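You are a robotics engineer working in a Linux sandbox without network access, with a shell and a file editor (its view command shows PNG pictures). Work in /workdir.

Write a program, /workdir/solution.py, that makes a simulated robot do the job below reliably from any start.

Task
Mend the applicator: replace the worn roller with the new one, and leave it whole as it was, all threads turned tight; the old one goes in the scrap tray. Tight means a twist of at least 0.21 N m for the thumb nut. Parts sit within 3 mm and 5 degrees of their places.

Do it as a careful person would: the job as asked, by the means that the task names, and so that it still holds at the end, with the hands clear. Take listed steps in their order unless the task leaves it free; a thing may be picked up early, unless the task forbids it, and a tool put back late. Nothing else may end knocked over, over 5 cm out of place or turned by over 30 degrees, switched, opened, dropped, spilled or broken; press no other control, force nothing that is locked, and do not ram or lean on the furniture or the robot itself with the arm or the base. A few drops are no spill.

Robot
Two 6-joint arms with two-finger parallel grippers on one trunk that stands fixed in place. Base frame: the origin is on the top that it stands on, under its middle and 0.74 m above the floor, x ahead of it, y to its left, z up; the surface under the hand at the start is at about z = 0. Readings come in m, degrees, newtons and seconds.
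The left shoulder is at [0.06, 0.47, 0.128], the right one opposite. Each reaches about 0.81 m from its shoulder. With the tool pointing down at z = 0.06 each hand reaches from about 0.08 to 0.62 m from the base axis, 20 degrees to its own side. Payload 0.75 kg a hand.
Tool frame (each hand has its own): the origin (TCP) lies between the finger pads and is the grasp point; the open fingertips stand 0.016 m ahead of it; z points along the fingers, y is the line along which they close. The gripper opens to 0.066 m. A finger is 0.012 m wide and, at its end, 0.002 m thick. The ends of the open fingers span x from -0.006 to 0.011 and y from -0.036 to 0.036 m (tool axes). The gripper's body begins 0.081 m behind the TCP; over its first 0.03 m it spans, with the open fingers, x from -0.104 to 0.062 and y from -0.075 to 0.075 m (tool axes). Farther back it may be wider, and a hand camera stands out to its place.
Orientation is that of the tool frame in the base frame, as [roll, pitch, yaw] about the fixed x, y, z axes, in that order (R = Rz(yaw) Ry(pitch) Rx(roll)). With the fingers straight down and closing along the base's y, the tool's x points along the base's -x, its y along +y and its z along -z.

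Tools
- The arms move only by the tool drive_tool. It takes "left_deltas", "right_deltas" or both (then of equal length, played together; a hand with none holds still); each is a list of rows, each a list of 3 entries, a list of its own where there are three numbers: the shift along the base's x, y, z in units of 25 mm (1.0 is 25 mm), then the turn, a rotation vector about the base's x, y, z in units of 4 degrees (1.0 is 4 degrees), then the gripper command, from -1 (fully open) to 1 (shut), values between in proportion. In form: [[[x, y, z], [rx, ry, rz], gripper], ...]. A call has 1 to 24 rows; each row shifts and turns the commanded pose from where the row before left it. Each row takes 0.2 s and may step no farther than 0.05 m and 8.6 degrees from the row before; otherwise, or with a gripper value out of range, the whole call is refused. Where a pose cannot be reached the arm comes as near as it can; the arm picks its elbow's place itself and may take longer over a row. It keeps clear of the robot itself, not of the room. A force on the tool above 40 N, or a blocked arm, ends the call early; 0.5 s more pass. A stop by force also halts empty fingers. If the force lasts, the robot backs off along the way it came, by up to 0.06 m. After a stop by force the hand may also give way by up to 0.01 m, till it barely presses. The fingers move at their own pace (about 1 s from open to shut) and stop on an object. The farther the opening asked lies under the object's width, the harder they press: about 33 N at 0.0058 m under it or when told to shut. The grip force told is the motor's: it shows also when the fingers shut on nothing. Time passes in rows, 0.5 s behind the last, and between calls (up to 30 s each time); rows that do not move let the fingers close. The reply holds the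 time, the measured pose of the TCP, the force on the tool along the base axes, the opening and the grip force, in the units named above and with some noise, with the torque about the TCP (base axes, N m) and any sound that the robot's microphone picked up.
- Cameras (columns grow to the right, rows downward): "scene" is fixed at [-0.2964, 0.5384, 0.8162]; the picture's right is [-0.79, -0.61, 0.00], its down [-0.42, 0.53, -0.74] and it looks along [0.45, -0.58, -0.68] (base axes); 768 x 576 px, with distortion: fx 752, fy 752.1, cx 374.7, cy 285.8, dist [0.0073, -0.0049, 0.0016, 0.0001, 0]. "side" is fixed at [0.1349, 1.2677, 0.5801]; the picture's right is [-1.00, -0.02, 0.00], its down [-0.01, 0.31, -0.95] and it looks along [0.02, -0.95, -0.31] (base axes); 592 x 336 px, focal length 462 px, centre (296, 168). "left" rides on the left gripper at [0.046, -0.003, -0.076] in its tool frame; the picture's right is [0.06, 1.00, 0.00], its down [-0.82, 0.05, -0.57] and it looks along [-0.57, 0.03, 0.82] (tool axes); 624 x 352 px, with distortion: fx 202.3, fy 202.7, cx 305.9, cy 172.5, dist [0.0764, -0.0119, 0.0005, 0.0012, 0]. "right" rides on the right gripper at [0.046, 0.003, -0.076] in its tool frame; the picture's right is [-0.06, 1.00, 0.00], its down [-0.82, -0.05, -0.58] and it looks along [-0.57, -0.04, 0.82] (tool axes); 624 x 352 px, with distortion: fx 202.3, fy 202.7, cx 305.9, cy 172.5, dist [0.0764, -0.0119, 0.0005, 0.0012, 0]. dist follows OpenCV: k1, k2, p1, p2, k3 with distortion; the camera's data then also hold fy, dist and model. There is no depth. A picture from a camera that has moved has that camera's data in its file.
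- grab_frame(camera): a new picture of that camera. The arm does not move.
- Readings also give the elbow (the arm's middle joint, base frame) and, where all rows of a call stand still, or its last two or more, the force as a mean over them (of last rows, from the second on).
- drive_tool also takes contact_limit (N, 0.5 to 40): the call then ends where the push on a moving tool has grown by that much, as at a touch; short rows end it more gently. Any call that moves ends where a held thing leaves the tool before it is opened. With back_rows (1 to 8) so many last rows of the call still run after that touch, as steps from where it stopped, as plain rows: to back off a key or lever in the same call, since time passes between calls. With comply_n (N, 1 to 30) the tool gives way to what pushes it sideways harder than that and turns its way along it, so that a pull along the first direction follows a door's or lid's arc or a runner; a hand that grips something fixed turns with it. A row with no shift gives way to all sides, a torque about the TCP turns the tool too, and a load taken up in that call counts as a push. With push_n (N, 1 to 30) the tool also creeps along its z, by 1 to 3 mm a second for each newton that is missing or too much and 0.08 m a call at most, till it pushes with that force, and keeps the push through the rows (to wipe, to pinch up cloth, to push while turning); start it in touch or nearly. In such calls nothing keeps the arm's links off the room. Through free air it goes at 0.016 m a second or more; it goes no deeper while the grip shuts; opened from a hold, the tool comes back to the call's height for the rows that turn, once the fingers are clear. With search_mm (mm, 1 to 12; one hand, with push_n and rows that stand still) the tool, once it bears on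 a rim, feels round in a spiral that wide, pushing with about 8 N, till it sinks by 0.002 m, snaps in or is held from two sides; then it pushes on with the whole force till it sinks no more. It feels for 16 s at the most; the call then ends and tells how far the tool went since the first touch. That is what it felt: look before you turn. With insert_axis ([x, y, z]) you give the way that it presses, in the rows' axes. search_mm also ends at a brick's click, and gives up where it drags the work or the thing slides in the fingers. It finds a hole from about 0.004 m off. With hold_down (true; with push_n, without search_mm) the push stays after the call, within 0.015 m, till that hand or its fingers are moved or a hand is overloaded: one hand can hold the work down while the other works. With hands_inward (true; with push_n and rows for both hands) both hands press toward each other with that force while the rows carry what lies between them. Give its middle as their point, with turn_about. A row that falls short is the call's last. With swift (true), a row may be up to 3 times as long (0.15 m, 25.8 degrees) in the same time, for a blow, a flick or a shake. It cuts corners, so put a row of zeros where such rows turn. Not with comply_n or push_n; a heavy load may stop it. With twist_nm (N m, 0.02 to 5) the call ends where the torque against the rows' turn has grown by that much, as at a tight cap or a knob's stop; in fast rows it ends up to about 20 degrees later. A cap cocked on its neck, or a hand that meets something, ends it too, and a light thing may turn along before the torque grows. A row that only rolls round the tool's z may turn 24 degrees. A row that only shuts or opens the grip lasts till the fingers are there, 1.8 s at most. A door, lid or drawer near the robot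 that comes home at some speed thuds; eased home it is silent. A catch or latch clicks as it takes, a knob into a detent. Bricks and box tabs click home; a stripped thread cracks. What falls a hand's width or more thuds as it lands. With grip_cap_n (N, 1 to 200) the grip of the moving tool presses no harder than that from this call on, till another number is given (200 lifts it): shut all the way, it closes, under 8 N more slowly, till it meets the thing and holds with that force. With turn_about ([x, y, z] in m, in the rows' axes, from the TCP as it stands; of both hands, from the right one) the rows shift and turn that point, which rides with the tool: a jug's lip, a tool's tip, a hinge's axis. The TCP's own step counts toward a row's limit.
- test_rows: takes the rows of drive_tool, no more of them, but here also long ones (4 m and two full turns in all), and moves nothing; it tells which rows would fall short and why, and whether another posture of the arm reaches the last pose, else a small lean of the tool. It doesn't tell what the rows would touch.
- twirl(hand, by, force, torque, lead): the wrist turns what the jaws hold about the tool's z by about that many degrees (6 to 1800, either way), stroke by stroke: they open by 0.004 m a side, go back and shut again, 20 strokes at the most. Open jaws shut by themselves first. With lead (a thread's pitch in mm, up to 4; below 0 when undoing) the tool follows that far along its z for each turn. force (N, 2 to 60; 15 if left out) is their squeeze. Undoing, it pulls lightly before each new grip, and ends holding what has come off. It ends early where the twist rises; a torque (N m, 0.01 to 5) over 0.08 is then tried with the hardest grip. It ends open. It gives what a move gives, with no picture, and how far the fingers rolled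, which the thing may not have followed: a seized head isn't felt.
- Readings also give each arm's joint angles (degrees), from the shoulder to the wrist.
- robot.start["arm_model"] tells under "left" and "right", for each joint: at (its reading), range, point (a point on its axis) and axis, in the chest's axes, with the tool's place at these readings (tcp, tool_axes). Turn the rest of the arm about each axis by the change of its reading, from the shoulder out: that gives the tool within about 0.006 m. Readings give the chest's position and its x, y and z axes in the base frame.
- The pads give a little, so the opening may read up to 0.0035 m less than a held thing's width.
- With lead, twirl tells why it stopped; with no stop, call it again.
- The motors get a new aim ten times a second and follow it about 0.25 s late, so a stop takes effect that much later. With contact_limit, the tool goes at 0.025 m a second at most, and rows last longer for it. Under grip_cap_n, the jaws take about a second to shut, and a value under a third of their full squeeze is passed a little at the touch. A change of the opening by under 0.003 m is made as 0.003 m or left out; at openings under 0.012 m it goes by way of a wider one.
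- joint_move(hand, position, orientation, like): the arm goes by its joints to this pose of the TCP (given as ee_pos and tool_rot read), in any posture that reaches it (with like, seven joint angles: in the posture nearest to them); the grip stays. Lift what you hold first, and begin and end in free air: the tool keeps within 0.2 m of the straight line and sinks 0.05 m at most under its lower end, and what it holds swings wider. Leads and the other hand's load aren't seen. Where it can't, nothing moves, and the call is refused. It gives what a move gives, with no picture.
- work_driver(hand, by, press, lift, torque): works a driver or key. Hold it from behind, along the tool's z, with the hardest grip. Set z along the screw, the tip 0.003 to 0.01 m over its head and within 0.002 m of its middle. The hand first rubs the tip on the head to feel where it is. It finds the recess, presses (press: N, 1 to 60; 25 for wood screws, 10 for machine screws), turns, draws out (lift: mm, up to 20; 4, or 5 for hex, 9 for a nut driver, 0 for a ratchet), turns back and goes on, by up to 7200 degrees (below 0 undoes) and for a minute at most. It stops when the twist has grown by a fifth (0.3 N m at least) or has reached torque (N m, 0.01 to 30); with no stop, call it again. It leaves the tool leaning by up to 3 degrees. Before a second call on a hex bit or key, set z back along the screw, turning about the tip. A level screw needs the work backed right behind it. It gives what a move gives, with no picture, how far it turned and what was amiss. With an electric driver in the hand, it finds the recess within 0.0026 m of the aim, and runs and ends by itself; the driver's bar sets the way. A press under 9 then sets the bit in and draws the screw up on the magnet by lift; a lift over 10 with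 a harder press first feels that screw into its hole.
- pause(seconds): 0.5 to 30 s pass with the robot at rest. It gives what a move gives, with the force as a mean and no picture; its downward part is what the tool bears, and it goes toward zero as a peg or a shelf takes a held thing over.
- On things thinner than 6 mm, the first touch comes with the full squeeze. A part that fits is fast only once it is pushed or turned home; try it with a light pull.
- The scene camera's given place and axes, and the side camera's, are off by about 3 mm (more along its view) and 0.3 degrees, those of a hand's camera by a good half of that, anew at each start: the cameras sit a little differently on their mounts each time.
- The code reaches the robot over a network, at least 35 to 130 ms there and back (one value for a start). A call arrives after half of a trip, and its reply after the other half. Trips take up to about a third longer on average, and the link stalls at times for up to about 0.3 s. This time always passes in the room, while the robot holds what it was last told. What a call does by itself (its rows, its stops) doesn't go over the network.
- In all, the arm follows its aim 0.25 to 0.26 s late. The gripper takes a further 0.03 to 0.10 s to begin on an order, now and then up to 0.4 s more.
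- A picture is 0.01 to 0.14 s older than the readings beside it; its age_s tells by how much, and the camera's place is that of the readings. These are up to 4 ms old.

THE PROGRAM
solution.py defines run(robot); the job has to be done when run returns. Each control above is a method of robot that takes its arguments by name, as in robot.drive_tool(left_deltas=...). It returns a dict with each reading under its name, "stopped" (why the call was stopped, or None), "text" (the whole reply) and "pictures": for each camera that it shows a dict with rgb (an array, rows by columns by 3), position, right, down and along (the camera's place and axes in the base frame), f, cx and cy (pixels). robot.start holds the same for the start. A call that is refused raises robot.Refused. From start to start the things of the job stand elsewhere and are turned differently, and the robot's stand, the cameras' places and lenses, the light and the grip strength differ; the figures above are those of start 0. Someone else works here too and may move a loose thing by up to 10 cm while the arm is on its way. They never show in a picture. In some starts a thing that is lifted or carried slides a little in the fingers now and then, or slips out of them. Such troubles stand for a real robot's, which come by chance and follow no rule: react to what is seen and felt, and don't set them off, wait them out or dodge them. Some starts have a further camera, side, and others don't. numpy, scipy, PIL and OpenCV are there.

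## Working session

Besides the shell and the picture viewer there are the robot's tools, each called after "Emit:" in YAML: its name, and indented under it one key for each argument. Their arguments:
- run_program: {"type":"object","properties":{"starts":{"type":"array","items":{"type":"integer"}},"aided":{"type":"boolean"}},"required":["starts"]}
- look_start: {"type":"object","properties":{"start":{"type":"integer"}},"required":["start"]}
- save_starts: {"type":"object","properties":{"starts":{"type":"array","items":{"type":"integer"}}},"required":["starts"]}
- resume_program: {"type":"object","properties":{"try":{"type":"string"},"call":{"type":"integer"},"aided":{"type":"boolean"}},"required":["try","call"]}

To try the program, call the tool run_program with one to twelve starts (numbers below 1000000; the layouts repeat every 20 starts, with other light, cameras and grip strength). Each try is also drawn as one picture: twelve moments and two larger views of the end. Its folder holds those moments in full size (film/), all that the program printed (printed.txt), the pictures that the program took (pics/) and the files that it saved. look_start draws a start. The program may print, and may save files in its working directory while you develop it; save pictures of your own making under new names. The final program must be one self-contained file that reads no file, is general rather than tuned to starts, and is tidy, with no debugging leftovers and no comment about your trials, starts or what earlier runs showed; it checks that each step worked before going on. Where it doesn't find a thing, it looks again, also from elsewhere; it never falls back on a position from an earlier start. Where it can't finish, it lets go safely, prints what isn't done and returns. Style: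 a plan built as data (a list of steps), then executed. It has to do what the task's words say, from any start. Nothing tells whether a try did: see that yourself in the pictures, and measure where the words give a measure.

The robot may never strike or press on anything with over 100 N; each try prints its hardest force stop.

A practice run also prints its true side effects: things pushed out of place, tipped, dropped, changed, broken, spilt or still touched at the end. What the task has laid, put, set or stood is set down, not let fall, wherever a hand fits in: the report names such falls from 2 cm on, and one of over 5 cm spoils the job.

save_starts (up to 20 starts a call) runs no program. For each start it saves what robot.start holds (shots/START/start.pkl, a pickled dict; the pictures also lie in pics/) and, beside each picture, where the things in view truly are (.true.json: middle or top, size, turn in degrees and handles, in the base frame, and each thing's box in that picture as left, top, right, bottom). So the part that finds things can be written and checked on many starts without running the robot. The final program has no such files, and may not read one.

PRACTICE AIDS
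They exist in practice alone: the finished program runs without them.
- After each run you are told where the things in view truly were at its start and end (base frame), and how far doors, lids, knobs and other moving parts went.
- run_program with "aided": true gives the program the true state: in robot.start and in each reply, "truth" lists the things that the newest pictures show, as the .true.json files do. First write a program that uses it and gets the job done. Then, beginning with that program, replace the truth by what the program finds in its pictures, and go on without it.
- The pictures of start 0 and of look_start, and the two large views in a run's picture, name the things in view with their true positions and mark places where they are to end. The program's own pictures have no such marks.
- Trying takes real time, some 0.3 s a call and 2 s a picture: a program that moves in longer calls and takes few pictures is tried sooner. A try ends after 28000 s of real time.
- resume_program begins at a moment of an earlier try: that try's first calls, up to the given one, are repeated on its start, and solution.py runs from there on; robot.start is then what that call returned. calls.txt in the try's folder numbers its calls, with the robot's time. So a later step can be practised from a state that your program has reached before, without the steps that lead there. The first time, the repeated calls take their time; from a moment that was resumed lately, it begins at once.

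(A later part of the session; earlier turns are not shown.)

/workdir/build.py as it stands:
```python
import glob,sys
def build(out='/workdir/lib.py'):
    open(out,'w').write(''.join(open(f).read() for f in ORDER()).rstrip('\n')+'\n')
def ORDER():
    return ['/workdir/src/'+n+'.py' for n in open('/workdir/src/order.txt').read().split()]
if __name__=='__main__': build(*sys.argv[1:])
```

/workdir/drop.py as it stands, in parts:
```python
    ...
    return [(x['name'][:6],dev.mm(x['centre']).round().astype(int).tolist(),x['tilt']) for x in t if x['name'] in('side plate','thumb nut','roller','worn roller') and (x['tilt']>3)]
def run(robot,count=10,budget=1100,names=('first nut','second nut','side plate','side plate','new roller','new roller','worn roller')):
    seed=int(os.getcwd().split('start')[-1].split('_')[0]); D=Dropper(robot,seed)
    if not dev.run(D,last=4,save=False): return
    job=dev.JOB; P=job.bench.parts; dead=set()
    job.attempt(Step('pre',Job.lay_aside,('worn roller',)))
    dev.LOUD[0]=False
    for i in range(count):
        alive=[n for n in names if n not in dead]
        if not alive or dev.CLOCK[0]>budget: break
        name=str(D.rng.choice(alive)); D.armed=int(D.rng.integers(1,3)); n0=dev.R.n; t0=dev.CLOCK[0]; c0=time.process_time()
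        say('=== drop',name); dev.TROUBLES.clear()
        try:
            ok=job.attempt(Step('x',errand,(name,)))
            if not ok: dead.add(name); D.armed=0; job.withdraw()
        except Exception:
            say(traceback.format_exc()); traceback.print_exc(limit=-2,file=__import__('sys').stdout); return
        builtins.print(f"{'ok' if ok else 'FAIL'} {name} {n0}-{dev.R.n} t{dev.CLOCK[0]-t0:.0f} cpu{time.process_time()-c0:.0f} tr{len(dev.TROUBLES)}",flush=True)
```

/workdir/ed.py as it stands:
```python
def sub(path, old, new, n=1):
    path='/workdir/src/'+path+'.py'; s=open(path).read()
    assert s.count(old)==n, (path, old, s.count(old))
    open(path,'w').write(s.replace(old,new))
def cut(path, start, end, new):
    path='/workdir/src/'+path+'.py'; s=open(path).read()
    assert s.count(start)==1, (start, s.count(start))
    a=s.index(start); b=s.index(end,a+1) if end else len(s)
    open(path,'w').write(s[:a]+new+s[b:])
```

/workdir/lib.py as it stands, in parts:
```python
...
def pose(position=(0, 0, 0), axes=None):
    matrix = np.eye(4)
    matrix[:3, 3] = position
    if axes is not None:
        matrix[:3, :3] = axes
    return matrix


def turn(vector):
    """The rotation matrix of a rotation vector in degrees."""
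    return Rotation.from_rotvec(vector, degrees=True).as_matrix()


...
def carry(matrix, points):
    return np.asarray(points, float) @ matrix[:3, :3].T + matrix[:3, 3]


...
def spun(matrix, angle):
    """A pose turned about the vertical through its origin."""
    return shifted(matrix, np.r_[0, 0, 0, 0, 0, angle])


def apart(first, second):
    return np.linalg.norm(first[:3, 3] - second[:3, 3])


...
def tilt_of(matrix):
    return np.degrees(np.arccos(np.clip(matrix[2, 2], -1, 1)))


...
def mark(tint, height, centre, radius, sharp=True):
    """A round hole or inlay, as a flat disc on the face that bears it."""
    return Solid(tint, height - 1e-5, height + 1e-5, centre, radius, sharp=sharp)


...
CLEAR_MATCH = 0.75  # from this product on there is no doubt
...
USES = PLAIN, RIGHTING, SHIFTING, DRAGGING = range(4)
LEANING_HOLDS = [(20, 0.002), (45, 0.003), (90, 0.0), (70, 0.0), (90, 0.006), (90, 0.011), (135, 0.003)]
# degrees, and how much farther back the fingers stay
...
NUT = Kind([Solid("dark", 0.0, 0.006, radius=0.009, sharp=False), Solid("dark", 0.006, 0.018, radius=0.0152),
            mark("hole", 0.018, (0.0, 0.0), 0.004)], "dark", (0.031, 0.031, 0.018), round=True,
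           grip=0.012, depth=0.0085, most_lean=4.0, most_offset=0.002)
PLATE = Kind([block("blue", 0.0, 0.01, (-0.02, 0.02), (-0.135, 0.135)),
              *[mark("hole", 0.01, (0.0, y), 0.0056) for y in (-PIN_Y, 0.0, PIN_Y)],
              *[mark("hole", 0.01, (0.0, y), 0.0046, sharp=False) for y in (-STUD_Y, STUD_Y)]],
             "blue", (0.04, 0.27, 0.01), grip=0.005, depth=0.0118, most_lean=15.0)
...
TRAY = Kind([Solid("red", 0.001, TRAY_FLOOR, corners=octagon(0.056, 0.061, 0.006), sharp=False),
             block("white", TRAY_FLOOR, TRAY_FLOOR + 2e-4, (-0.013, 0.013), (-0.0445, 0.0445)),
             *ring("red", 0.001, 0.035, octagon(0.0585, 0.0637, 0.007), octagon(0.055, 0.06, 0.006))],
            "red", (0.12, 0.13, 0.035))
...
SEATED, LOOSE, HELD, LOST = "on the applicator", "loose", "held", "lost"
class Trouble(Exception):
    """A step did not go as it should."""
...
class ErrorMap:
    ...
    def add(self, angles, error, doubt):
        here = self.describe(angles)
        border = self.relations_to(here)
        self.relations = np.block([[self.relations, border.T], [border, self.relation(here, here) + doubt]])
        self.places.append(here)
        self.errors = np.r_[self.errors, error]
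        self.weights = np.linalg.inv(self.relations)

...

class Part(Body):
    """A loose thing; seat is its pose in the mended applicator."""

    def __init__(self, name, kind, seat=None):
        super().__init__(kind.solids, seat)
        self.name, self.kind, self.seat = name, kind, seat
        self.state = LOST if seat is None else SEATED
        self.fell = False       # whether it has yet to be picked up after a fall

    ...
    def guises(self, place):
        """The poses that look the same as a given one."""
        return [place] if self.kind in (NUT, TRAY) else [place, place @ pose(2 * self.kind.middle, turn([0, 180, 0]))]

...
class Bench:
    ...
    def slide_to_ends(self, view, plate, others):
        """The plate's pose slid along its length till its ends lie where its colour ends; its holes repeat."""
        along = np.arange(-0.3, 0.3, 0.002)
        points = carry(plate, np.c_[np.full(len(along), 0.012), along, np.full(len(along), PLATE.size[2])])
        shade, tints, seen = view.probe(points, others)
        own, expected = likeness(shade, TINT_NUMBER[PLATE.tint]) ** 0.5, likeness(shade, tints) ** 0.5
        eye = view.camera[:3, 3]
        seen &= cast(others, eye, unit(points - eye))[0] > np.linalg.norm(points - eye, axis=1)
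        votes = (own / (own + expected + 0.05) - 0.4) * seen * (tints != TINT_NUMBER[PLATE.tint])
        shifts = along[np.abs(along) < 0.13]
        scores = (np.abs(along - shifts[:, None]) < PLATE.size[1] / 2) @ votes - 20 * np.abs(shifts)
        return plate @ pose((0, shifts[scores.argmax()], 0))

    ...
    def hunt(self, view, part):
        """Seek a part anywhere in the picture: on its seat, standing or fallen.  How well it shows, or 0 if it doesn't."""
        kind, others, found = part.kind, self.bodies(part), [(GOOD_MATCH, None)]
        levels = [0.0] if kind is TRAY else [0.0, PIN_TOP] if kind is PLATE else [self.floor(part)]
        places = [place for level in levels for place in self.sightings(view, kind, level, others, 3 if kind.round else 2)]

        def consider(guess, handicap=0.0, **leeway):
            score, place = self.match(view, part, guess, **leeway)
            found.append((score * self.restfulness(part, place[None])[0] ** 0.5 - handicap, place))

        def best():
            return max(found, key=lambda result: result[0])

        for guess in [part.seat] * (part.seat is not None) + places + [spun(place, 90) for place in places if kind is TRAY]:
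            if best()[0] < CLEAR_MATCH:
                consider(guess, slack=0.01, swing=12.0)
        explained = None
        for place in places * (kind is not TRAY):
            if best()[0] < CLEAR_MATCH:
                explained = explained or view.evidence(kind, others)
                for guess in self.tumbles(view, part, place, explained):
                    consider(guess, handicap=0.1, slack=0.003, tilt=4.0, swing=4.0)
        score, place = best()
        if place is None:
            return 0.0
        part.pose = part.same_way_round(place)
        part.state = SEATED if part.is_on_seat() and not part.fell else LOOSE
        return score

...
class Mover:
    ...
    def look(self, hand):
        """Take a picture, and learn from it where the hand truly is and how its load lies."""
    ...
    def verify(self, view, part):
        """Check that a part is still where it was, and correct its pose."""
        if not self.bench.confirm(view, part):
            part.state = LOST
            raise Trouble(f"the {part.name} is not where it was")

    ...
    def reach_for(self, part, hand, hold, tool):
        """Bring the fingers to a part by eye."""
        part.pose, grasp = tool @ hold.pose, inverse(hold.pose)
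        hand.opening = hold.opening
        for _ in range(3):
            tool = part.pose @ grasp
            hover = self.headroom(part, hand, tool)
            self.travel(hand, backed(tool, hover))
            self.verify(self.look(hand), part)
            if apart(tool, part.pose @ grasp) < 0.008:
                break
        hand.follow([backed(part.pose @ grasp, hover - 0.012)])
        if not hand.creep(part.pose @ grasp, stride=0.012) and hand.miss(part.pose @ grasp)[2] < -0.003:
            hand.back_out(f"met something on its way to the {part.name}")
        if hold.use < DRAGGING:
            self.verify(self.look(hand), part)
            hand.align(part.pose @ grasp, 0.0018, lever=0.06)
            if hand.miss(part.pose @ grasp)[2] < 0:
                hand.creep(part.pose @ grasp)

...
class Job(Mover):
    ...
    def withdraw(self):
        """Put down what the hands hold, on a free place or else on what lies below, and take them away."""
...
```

```bash
cd /workdir; awk '/=== drop c/{p=1} p' /tmp/f0/log.txt | grep -E "===|hunt|confirm|reach_for|drag|T:|stopover" | tr -s ' ' | cut -c1-190; awk '/=== drop f/{p=1} /=== drop h/{p=0} p' /tmp/f1/log.txt | grep -E "===|hunt|confirm|reach_for|drag|T:|stopover|load" | tr -s ' ' | cut -c1-190
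```

```text
[261 352] === drop c side plate
[263 355] hunt side plate 0.96 loose [ 114. -149.9 -0.1] | true [ 114 -150 5] d [ 0. 0. -0.1] tilt 0.0/0.0 yaw -0.02/-0.0
[265 356] hunt side plate 0.96 loose [ 114. -150. 0.1] | true [ 114 -150 5] d [-0. -0. 0.1] tilt 0.0/0.0 yaw -0.02/-0.0
[267 358] confirm worn roller True 104 1.00 ag 0.95 at [ 68. -168. -0.] d [-0. -0.1 0. -0. 0. -0. ] | true [ 68 -168 28] d [-0. -0. -0.] tilt 0.0/0.1 yaw 52.9
[269 359] confirm new roller True 104 1.00 ag 0.92 at [ 68. -83.9 -0.4] d [ 0.1 0.1 -0.5 -0. -0. -0. ] | true [ 68 -84 28] d [ 0. 0.1 -0.4] tilt 0.0/0.0 yaw 104.6
[269 359] reach_for new roller r use 0 cost 0.0 open 0.064 lean 0 askew 0 tilt 0
[271 362] confirm new roller True 138 1.00 ag 0.93 at [ 68. -84. -0.] d [-0. -0.1 0.3 0. -0. -0. ] | true [ 68 -84 28] d [ 0. -0. -0.1] tilt 0.0/0.0 yaw 104.6
[277 366] confirm new roller True 188 1.00 ag 0.96 at [ 68. -84. 0.] d [-0. 0.1 0.1 0. 0. 0. ] | true [ 68 -84 28] d [ 0. 0. -0.] tilt 0.0/0.0 yaw 104.6
[280 369] stopover ([8.0, -108.0, 0.0], 0, 0) cpu 0.3
[295 391] confirm new roller True 141 1.00 ag 0.94 at [ 8. -108.1 -0.1] d [ 0. -0.1 -0.1 0. -0. 0. ] | true [ 8 -108 28] d [ 0. -0. -0.1] tilt 0.0/0.0 yaw 48.4
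[295 391] T: x: the side plate was hemmed in
[298 393] reach_for worn roller r use 0 cost 0.0 open 0.064 lean 0 askew 0 tilt 0
[301 400] confirm worn roller True 136 1.00 ag 0.98 at [ 68. -168. -0.1] d [ 0. 0.1 -0.1 0. -0. 0. ] | true [ 68 -168 28] d [-0. 0.1 -0.1] tilt 0.0/0.1 yaw 52.9
[307 404] confirm worn roller True 189 1.00 ag 0.97 at [ 68.1 -168. -0.1] d [ 0. -0. 0. -0. 0. -0.] | true [ 68 -168 28] d [ 0. 0.1 -0.1] tilt 0.0/0.1 yaw 52.9
[310 407] stopover ([32.0, -192.0, 0.0], 0, 0) cpu 0.3
[323 419] confirm worn roller True 141 1.00 ag 0.98 at [ 32. -192. 0.] d [ 0. -0. 0. -0. -0. 0.] | true [ 32 -192 28] d [0. 0.1 0. ] tilt 0.0/0.1 yaw 41.8
[323 419] T: x: the side plate was hemmed in
[326 421] reach_for side plate r use 3 cost 1.0082 open 0.0 lean 0 askew 0 tilt 0
[328 424] confirm side plate True 112 1.00 ag 0.95 at [ 114. -150. -0.] d [ 0. 0. -0.1 0. 0. 0.1] | true [ 114 -150 5] d [ 0. -0. -0.] tilt 0.0/0.0 yaw 0.04/-0.0
[331 426] drag side plate
[334 431] T: x: the side plate was hemmed in
[340 438] hunt side plate 0.98 loose [ 92.7 -128.7 0. ] | true [ 93 -129 5] d [-0. 0. 0.] tilt 0.0/0.0 yaw -0.01/-0.0
[342 439] hunt side plate 0.98 loose [ 92.7 -128.8 0.2] | true [ 93 -129 5] d [-0. -0. 0.2] tilt 0.0/0.0 yaw -0.01/-0.0
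[344 441] confirm worn roller True 105 1.00 ag 0.97 at [ 32. -192.2 -0.2] d [ 0. -0.1 -0.2 -0. 0. -0. ] | true [ 32 -192 28] d [ 0. -0.1 -0.2] tilt 0.0/0.1 yaw 41.8
[344 441] reach_for side plate r use 0 cost 0.0 open 0.062 lean 0 askew 0 tilt 0
[346 445] confirm side plate True 292 1.00 ag 0.98 at [ 92.8 -128.8 -0. ] d [ 0. -0. -0.2 -0. -0. 0. ] | true [ 93 -129 5] d [ 0. -0. -0.] tilt 0.0/0.0 yaw -0.00/-0.0
[351 448] confirm side plate True 374 1.00 ag 0.98 at [ 92.8 -128.7 -0. ] d [ 0. 0.1 -0. 0. 0. -0. ] | true [ 93 -129 5] d [ 0. 0. -0.] tilt 0.0/0.0 yaw -0.01/-0.0
[356 454] stopover ([92.0, -144.0, 0.0], 0, 0) cpu 0.3
[369 465] confirm side plate True 292 1.00 ag 0.98 at [ 92. -144. 0.1] d [-0. -0. 0.1 -0. 0. 0. ] | true [ 92 -144 5] d [-0. -0. 0.1] tilt 0.0/0.0 yaw -0.01/-0.0
[369 465] === drop d side plate
[371 469] hunt side plate 0.84 loose [ 69.7 -197.4 19.8] | true [ 65 -199 20] d [-0.2 0.9 -0.2] tilt 90.0/90.0 yaw 9.91/10.0
[373 472] hunt side plate 0.74 loose [ 56.7 -194.3 31.7] | true [ 65 -199 20] d [-3.2 5.7 11.8] tilt 88.8/90.0 yaw 10.01/10.0
[375 474] confirm worn roller True 106 1.00 ag 0.95 at [ 32.1 -192.1 -0.6] d [ 0.1 0. -0.5 -0. 0. 0. ] | true [ 32 -192 28] d [ 0.1 -0. -0.6] tilt 0.0/0.1 yaw 41.8
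[377 475] confirm new roller True 103 1.00 ag 0.91 at [ 8. -108.2 -0.1] d [-0. -0.1 -0. -0. -0. -0. ] | true [ 8 -108 28] d [-0. -0.1 -0.2] tilt 0.0/0.0 yaw 48.4
[377 475] reach_for side plate r use 1 cost 0.009 open 0.032 lean 1 askew -1 tilt 89
[379 479] confirm side plate True 295 1.00 ag 0.95 at [ 71.4 -210.4 28.8] d [ 4.8 -17.9 -3.1 -0.9 -0. -0.1] | true [ 65 -199 20] d [ 1.6 -12.2 8.7] tilt 91.1/90.0 yaw 9.94/10.0
[381 480] confirm side plate True 275 1.00 ag 0.96 at [ 71.5 -209.8 26.5] d [ 0.1 0.7 -2.3 0.9 0.5 0.1] | true [ 65 -199 20] d [ 1.7 -11.5 6.5] tilt 90.8/90.0 yaw 10.00/10.0
[387 484] confirm side plate True 125 0.73 ag 0.82 at [ 49.6 -83.8 22.3] d [-21.9 125.9 -4.2 0.2 0.4 0. ] | true [ 65 -199 20] d [-20.2 114.4 2.3] tilt 90.4/90.0 yaw 10.02/10.0
[259 344] === drop f first nut
[261 347] hunt first nut 0.66 loose [ 239.8 -399.7 -3.6] | true [ 240 -400 9] d [-0.2 0.2 -3.6] tilt 0.0/180.0 yaw -180.0
[263 349] hunt first nut 0.7 loose [ 239.6 -400.1 -3. ] | true [ 240 -400 9] d [-0.4 -0.1 -3. ] tilt 0.0/180.0 yaw -180.0
[263 349] reach_for first nut r use 0 cost 0.0 open 0.053 lean 0 askew 0 tilt 0
[265 351] confirm first nut True 66 0.84 ag 0.99 at [ 239.8 -400. -5.9] d [ 0.3 0.1 -2.9 0. -0. -0. ] | true [ 240 -400 9] d [-0.2 -0. -5.9] tilt 0.0/180.0 yaw -180.0
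[270 354] confirm first nut True 89 0.83 ag 0.99 at [ 239.8 -400. -5.9] d [-0. 0. -0. -0. 0. 0.] | true [ 240 -400 9] d [-0.2 0. -5.9] tilt 0.0/180.0 yaw -180.0
[275 361] load True 45 0.71 ag 0.98 foot [-0.2 0.1 20.9] axis [ 0.4 -0. ] d [-0.1 0.1 0.1 -0. -0.3 0. ] | true [ 180 -265 131] d [ 0. 0. -6.1] tilt 0.3/179.9 yaw -114.1
[275 361] stopover ([284.0, -372.0, 0.0], 0, 0) cpu 0.3
[277 364] load True 44 0.71 ag 0.99 foot [-0.2 0.1 20.9] axis [ 0.4 -0. ] d [ 0. 0. -0. -0. -0. -0.] | true [ 284 -372 90] d [-0.1 -0.1 -6.1] tilt 0.0/179.6 yaw -99.1
[290 375] confirm first nut True 65 0.83 ag 0.99 at [ 284. -372.1 -5.8] d [-0. -0.1 -5.8 -0. -0. 0. ] | true [ 284 -372 9] d [-0.2 -0.1 -5.8] tilt 0.0/179.7 yaw -99.1
```

```bash
cd /workdir; python3 - <<'EOF'
from ed import *
sub('e_bench','''        along = np.arange(-0.3, 0.3, 0.002)
        points = carry(plate, np.c_[np.full(len(along), 0.012), along, np.full(len(along), PLATE.size[2])])
''','''        along, up = np.arange(-0.3, 0.3, 0.002), plate[2, :3]
        uppermost = np.copysign(0.012, up[0]) + 0.008 * up[0], 0, 0.005 + 0.005 * up[2]
        points = carry(plate, along[:, None] * (0, 1, 0) + uppermost)
''')
cut('e_bench','''        for guess in [part.seat] *''','''        explained = None''','''        if part.pose is not None:
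            consider(part.pose, tilt=5.0 * (tilt_of(part.pose) > 4))
        for place in places * (kind is NUT and part.fell):
            consider(overturned(kind, place), slack=0.01)
        for guess in [part.seat] * (part.seat is not None) + places + [spun(place, 90) for place in places if kind is TRAY]:
            if best()[0] < CLEAR_MATCH:
                consider(guess, slack=0.01, swing=12.0)
''')
sub('e_bench','place @ pose(2 * self.kind.middle, turn([0, 180, 0]))]','overturned(self.kind, place)]')
sub('e_bench','''class Part(Body):''','''def overturned(kind, place):
    return place @ pose(2 * kind.middle, turn([0, 180, 0]))


class Part(Body):''')
sub('b2_model','mark("hole", 0.018, (0.0, 0.0), 0.004)], "dark"','*[mark("hole", height, (0.0, 0.0), 0.004) for height in (0.0, 0.018)]], "dark"')
sub('f_moves','''            self.verify(self.look(hand), part)
            hand.align''','''            self.verify(self.look(hand), part)
            if apart(hand.tool, part.pose @ grasp) > 0.015:
                raise Trouble(f"the {part.name} does not lie between the fingers")
            hand.align''')
EOF
python3 build.py
export OMP_NUM_THREADS=1 OPENBLAS_NUM_THREADS=1; (timeout 560 python3 fdrop.py 0 deg > /tmp/o0 2>&1 &  timeout 560 python3 fdrop.py 1 fd > /tmp/o1 2>&1; wait); cut -c1-400 /tmp/o0 /tmp/o1 | uniq | head -50;  awk '/=== drop d/{p=1} /=== drop g/{p=0} p' /tmp/f0/log.txt | grep -E "===|hunt|confirm|reach_for|drag|T:|stopover|load" | tr -s ' ' | cut -c1-170
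```

```text
[144 221] DONE cpu 27
d side plate True 174 255 t 91 cpu 25 []
e first nut True 255 310 t 66 cpu 18 []
g new roller True 310 366 t 67 cpu 18 []
[145 227] DONE cpu 28
f first nut False 175 223 t 41 cpu 50 ['no hand could get at the first nut', 'no hand could get at the first nut', 'no hand could get at the first nut', 'no hand could get at the first nut', 'no hand could get at the first nut', 'no hand could get at the first nut', 'no hand could get at the first nut', 'no hand could get at the first nut', 'no hand could get at the first nut', 'no hand could get 
d side plate True 223 288 t 82 cpu 26 []
[174 247] === drop d side plate
[176 250] hunt side plate 0.85 loose [ 69.9 -198.8 20. ] | true [ 65 -199 20] d [ 0.1 -0.5 0. ] tilt 89.9/90.0 yaw 10.06/10.0
[178 251] hunt side plate 0.93 loose [ 59.9 -200. 20.1] | true [ 65 -199 20] d [-0. -0. 0.1] tilt 90.0/90.0 yaw 10.00/10.0
[180 253] confirm worn roller True 87 1.00 ag 0.95 at [ 68. -168.1 -0.1] d [ 0. -0.1 -0.1 -0. -0. 0. ] | true [ 68 -168 28] d [ 0. 0. -0.1] tilt 0.0/0.0 yaw 38.9
[180 253] reach_for side plate r use 1 cost 0.009 open 0.032 lean 0 askew 0 tilt 90
[182 257] confirm side plate True 206 1.00 ag 0.95 at [ 69.7 -198.7 20.2] d [-0.1 -0.4 0.2 -0.1 0.5 -0. ] | true [ 65 -199 20] d [-0.1 -0.4 0.3] tilt 89.5/90.0 yaw 9.98/1
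[187 260] confirm side plate True 204 1.00 ag 0.96 at [ 69.6 -198.6 20.2] d [-0.1 0. -0. -0.1 0.2 0. ] | true [ 65 -199 20] d [-0.2 -0.4 0.3] tilt 89.3/90.0 yaw 9.99/10.0
[190 264] stopover ([-4.0, -204.0, 0.0], -150, 55) cpu 0.3
[193 272] load True 241 1.00 ag 0.96 foot [-40.2 -4.8 20. ] axis [ 0. 57.3] d [-0.1 0.2 0.2 -0. -0.1 -0. ] | true [ 8 -198 94] d [-0.2 0.3 0.2] tilt 55.0/124.5 yaw -150.0
[204 281] confirm side plate True 291 1.00 ag 0.99 at [ 10.5 -195.8 0.1] d [14.5 8.2 0.1 0. -0. 0. ] | true [ 11 -196 5] d [-0.3 0.1 0.1] tilt 0.0/0.0 yaw -150.01/-150.0
[204 281] reach_for side plate r use 1 cost 0.004 open 0.062 lean 0 askew 0 tilt 0
[208 294] confirm side plate True 313 1.00 ag 0.99 at [ 10.7 -196. -0.1] d [ 0.3 -0.1 -0.2 -0. -0. -0. ] | true [ 11 -196 5] d [-0. -0.1 -0.1] tilt 0.0/0.0 yaw -150.04/-1
[213 297] confirm side plate True 378 1.00 ag 0.99 at [ 10.8 -195.9 0. ] d [ 0. 0.1 0.1 -0. -0. 0. ] | true [ 11 -196 5] d [0. 0. 0.] tilt 0.0/0.0 yaw -150.01/-150.0
[216 300] stopover ([-4.0, -204.0, 0.0], -150, 0) cpu 0.3
[218 301] load True 341 1.00 ag 0.98 foot [-39.9 0. 16.8] axis [0. 0.] d [ 0. 0. 0. 0. 0. -0.] | true [ -4 -204 80] d [ 0. 0. -0.1] tilt 0.0/0.0 yaw -150.00/-150.0
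[229 311] confirm side plate True 315 1.00 ag 0.99 at [ -4. -204.1 -0.1] d [ 0. -0.1 -0.1 0. -0. -0. ] | true [ -4 -204 5] d [ 0.1 -0.1 -0.1] tilt 0.0/0.0 yaw -150.03/-15
[229 311] reach_for side plate r use 0 cost 0.0 open 0.062 lean 0 askew 0 tilt 0
[231 313] confirm side plate True 291 1.00 ag 0.98 at [ -4. -203.9 0. ] d [-0.1 0.2 0.1 0. 0. 0. ] | true [ -4 -204 5] d [0. 0.1 0. ] tilt 0.0/0.0 yaw -150.00/-150.0
[236 316] confirm side plate True 374 1.00 ag 0.98 at [ -4. -204. -0.] d [ 0.1 -0.1 -0.1 -0. -0. -0. ] | true [ -4 -204 5] d [ 0.1 0.1 -0. ] tilt 0.0/0.0 yaw -150.02/-150
[242 326] load True 245 1.00 ag 0.97 foot [-0.2 -0. 17.1] axis [0.1 0. ] d [-0.1 -0. 0.1 0. -0.1 -0. ] | true [ 180 -150 121] d [ 0.1 0.2 -0.2] tilt 0.1/0.0 yaw -0.02/0.0
[242 326] stopover ([-4.0, -204.0, 0.0], 30, 0) cpu 0.3
[244 329] load True 332 1.00 ag 0.98 foot [-0.1 -0. 17. ] axis [ 0.1 -0. ] d [ 0.1 0. -0.1 -0. 0.1 0. ] | true [ -4 -204 80] d [-0. 0.1 -0.1] tilt 0.1/0.1 yaw 29.99/30.0
[255 338] confirm side plate True 292 1.00 ag 0.98 at [ -4. -204.1 0.2] d [ 0. -0.1 0.2 -0. -0. 0. ] | true [ -4 -204 5] d [-0. 0.1 0. ] tilt 0.0/0.1 yaw 30.02/30.0
[255 338] === drop e first nut
[257 343] hunt first nut 0.88 loose [ 236.7 -408.8 14.5] | true [ 240 -400 16] d [-0.1 -0.4 -1.3] tilt 92.0/90.0 yaw 70.0
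[259 348] hunt first nut 0.98 loose [ 236.6 -408.1 14.3] | true [ 240 -400 16] d [-0.3 0.3 -1.2] tilt 90.2/90.0 yaw 70.0
[259 348] reach_for first nut r use 1 cost 0.0038 open 0.053 lean 45 askew 0 tilt 90
[262 355] confirm first nut True 87 1.00 ag 0.99 at [ 237. -408. 15.2] d [ 0.4 0.1 0.8 0.5 -0.2 0. ] | true [ 240 -400 16] d [ 0.1 0.4 -0.3] tilt 89.7/90.0 yaw 70.0
[268 359] confirm first nut True 105 1.00 ag 0.99 at [ 237.1 -407.9 15.2] d [ 0.1 0.1 0.1 -0. 0. 0.1] | true [ 240 -400 16] d [ 0.2 0.5 -0.2] tilt 89.7/90.0 yaw 70.0
[271 362] stopover ([284.0, -372.0, 0.0], 0, 0) cpu 0.3
[273 366] load True 66 1.00 ag 0.99 foot [-8.2 -0. 20.2] axis [40.6 -0. ] d [-0.1 -0. 0. -0. -0.1 -0. ] | true [ 284 -372 84] d [-0.2 -0.1 -0.1] tilt 0.1/0.3 yaw 90.0
[284 376] confirm first nut True 76 1.00 ag 0.99 at [ 284.1 -371.9 -0.1] d [ 0.1 0.1 -0.1 -0. -0. -0. ] | true [ 284 -372 9] d [-0. -0. -0.1] tilt 0.0/0.2 yaw 90.1
[284 376] reach_for first nut r use 0 cost 0.0 open 0.053 lean 0 askew 0 tilt 0
[287 383] confirm first nut True 81 1.00 ag 0.99 at [ 284.1 -371.8 -0. ] d [-0. 0.1 0.1 0. -0. 0. ] | true [ 284 -372 9] d [-0. 0.1 -0. ] tilt 0.0/0.2 yaw 90.1
[292 386] confirm first nut True 107 1.00 ag 0.99 at [ 284.1 -371.9 -0. ] d [ 0. -0.1 -0. -0. -0. -0. ] | true [ 284 -372 9] d [-0. -0. -0.1] tilt 0.0/0.2 yaw 90.1
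[297 393] load True 64 1.00 ag 0.98 foot [ 0.1 -0. 20.7] axis [-0.5 0. ] d [ 0.1 -0. -0.1 0. 0.5 0. ] | true [ 180 -265 125] d [-0. -0. 0.] tilt 0.5/0.2 yaw 62.6
[297 393] stopover ([284.0, -372.0, 0.0], 0, 0) cpu 0.3
[299 395] load True 63 1.00 ag 0.99 foot [ 0.1 -0. 20.7] axis [-0.6 0. ] d [ 0. -0. 0. 0. 0.1 0. ] | true [ 284 -372 84] d [-0. -0. -0.] tilt 0.1/0.3 yaw 77.6
[310 404] confirm first nut True 81 1.00 ag 0.99 at [ 283.9 -371.9 -0.1] d [-0.1 0.1 -0.1 0. 0. -0. ] | true [ 284 -372 9] d [-0. 0. -0.2] tilt 0.0/0.4 yaw 77.6
```

```bash
cd /workdir; python3 - <<'EOF'
from ed import *
sub('b2_model','(135, 0.003)','(135, 0.0095)')
s=open('drop.py').read()
s=s.replace("if not ok: dead.add(name); D.armed=0; job.withdraw()","""if not ok:
                dead.add(name); D.armed=0; job.withdraw()
                for k in [k for k,p in P.items() if p.state==LOST]: dead.add(k); del P[k]""")
s=s.replace("names=('first nut','second nut','side plate','side plate','new roller','new roller','worn roller')","names=('first nut','second nut','side plate','side plate','side plate','new roller','new roller','new roller','worn roller')")
open('drop.py','w').write(s)
EOF
python3 build.py; cp -r src src_v4
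export OMP_NUM_THREADS=1 OPENBLAS_NUM_THREADS=1; timeout 560 python3 fdrop.py 1 f | cut -c1-300
cat > solution.py <<'EOF'
import sys; sys.path.insert(0,'/workdir')
import drop
def run(robot): drop.run(robot)
EOF
cat sol_dev.py
```

```text
[145 227] DONE cpu 30
f first nut True 175 252 t 84 cpu 23 []
import sys; sys.path.insert(0,'/workdir')
import dev
def run(robot): dev.run(robot)
```

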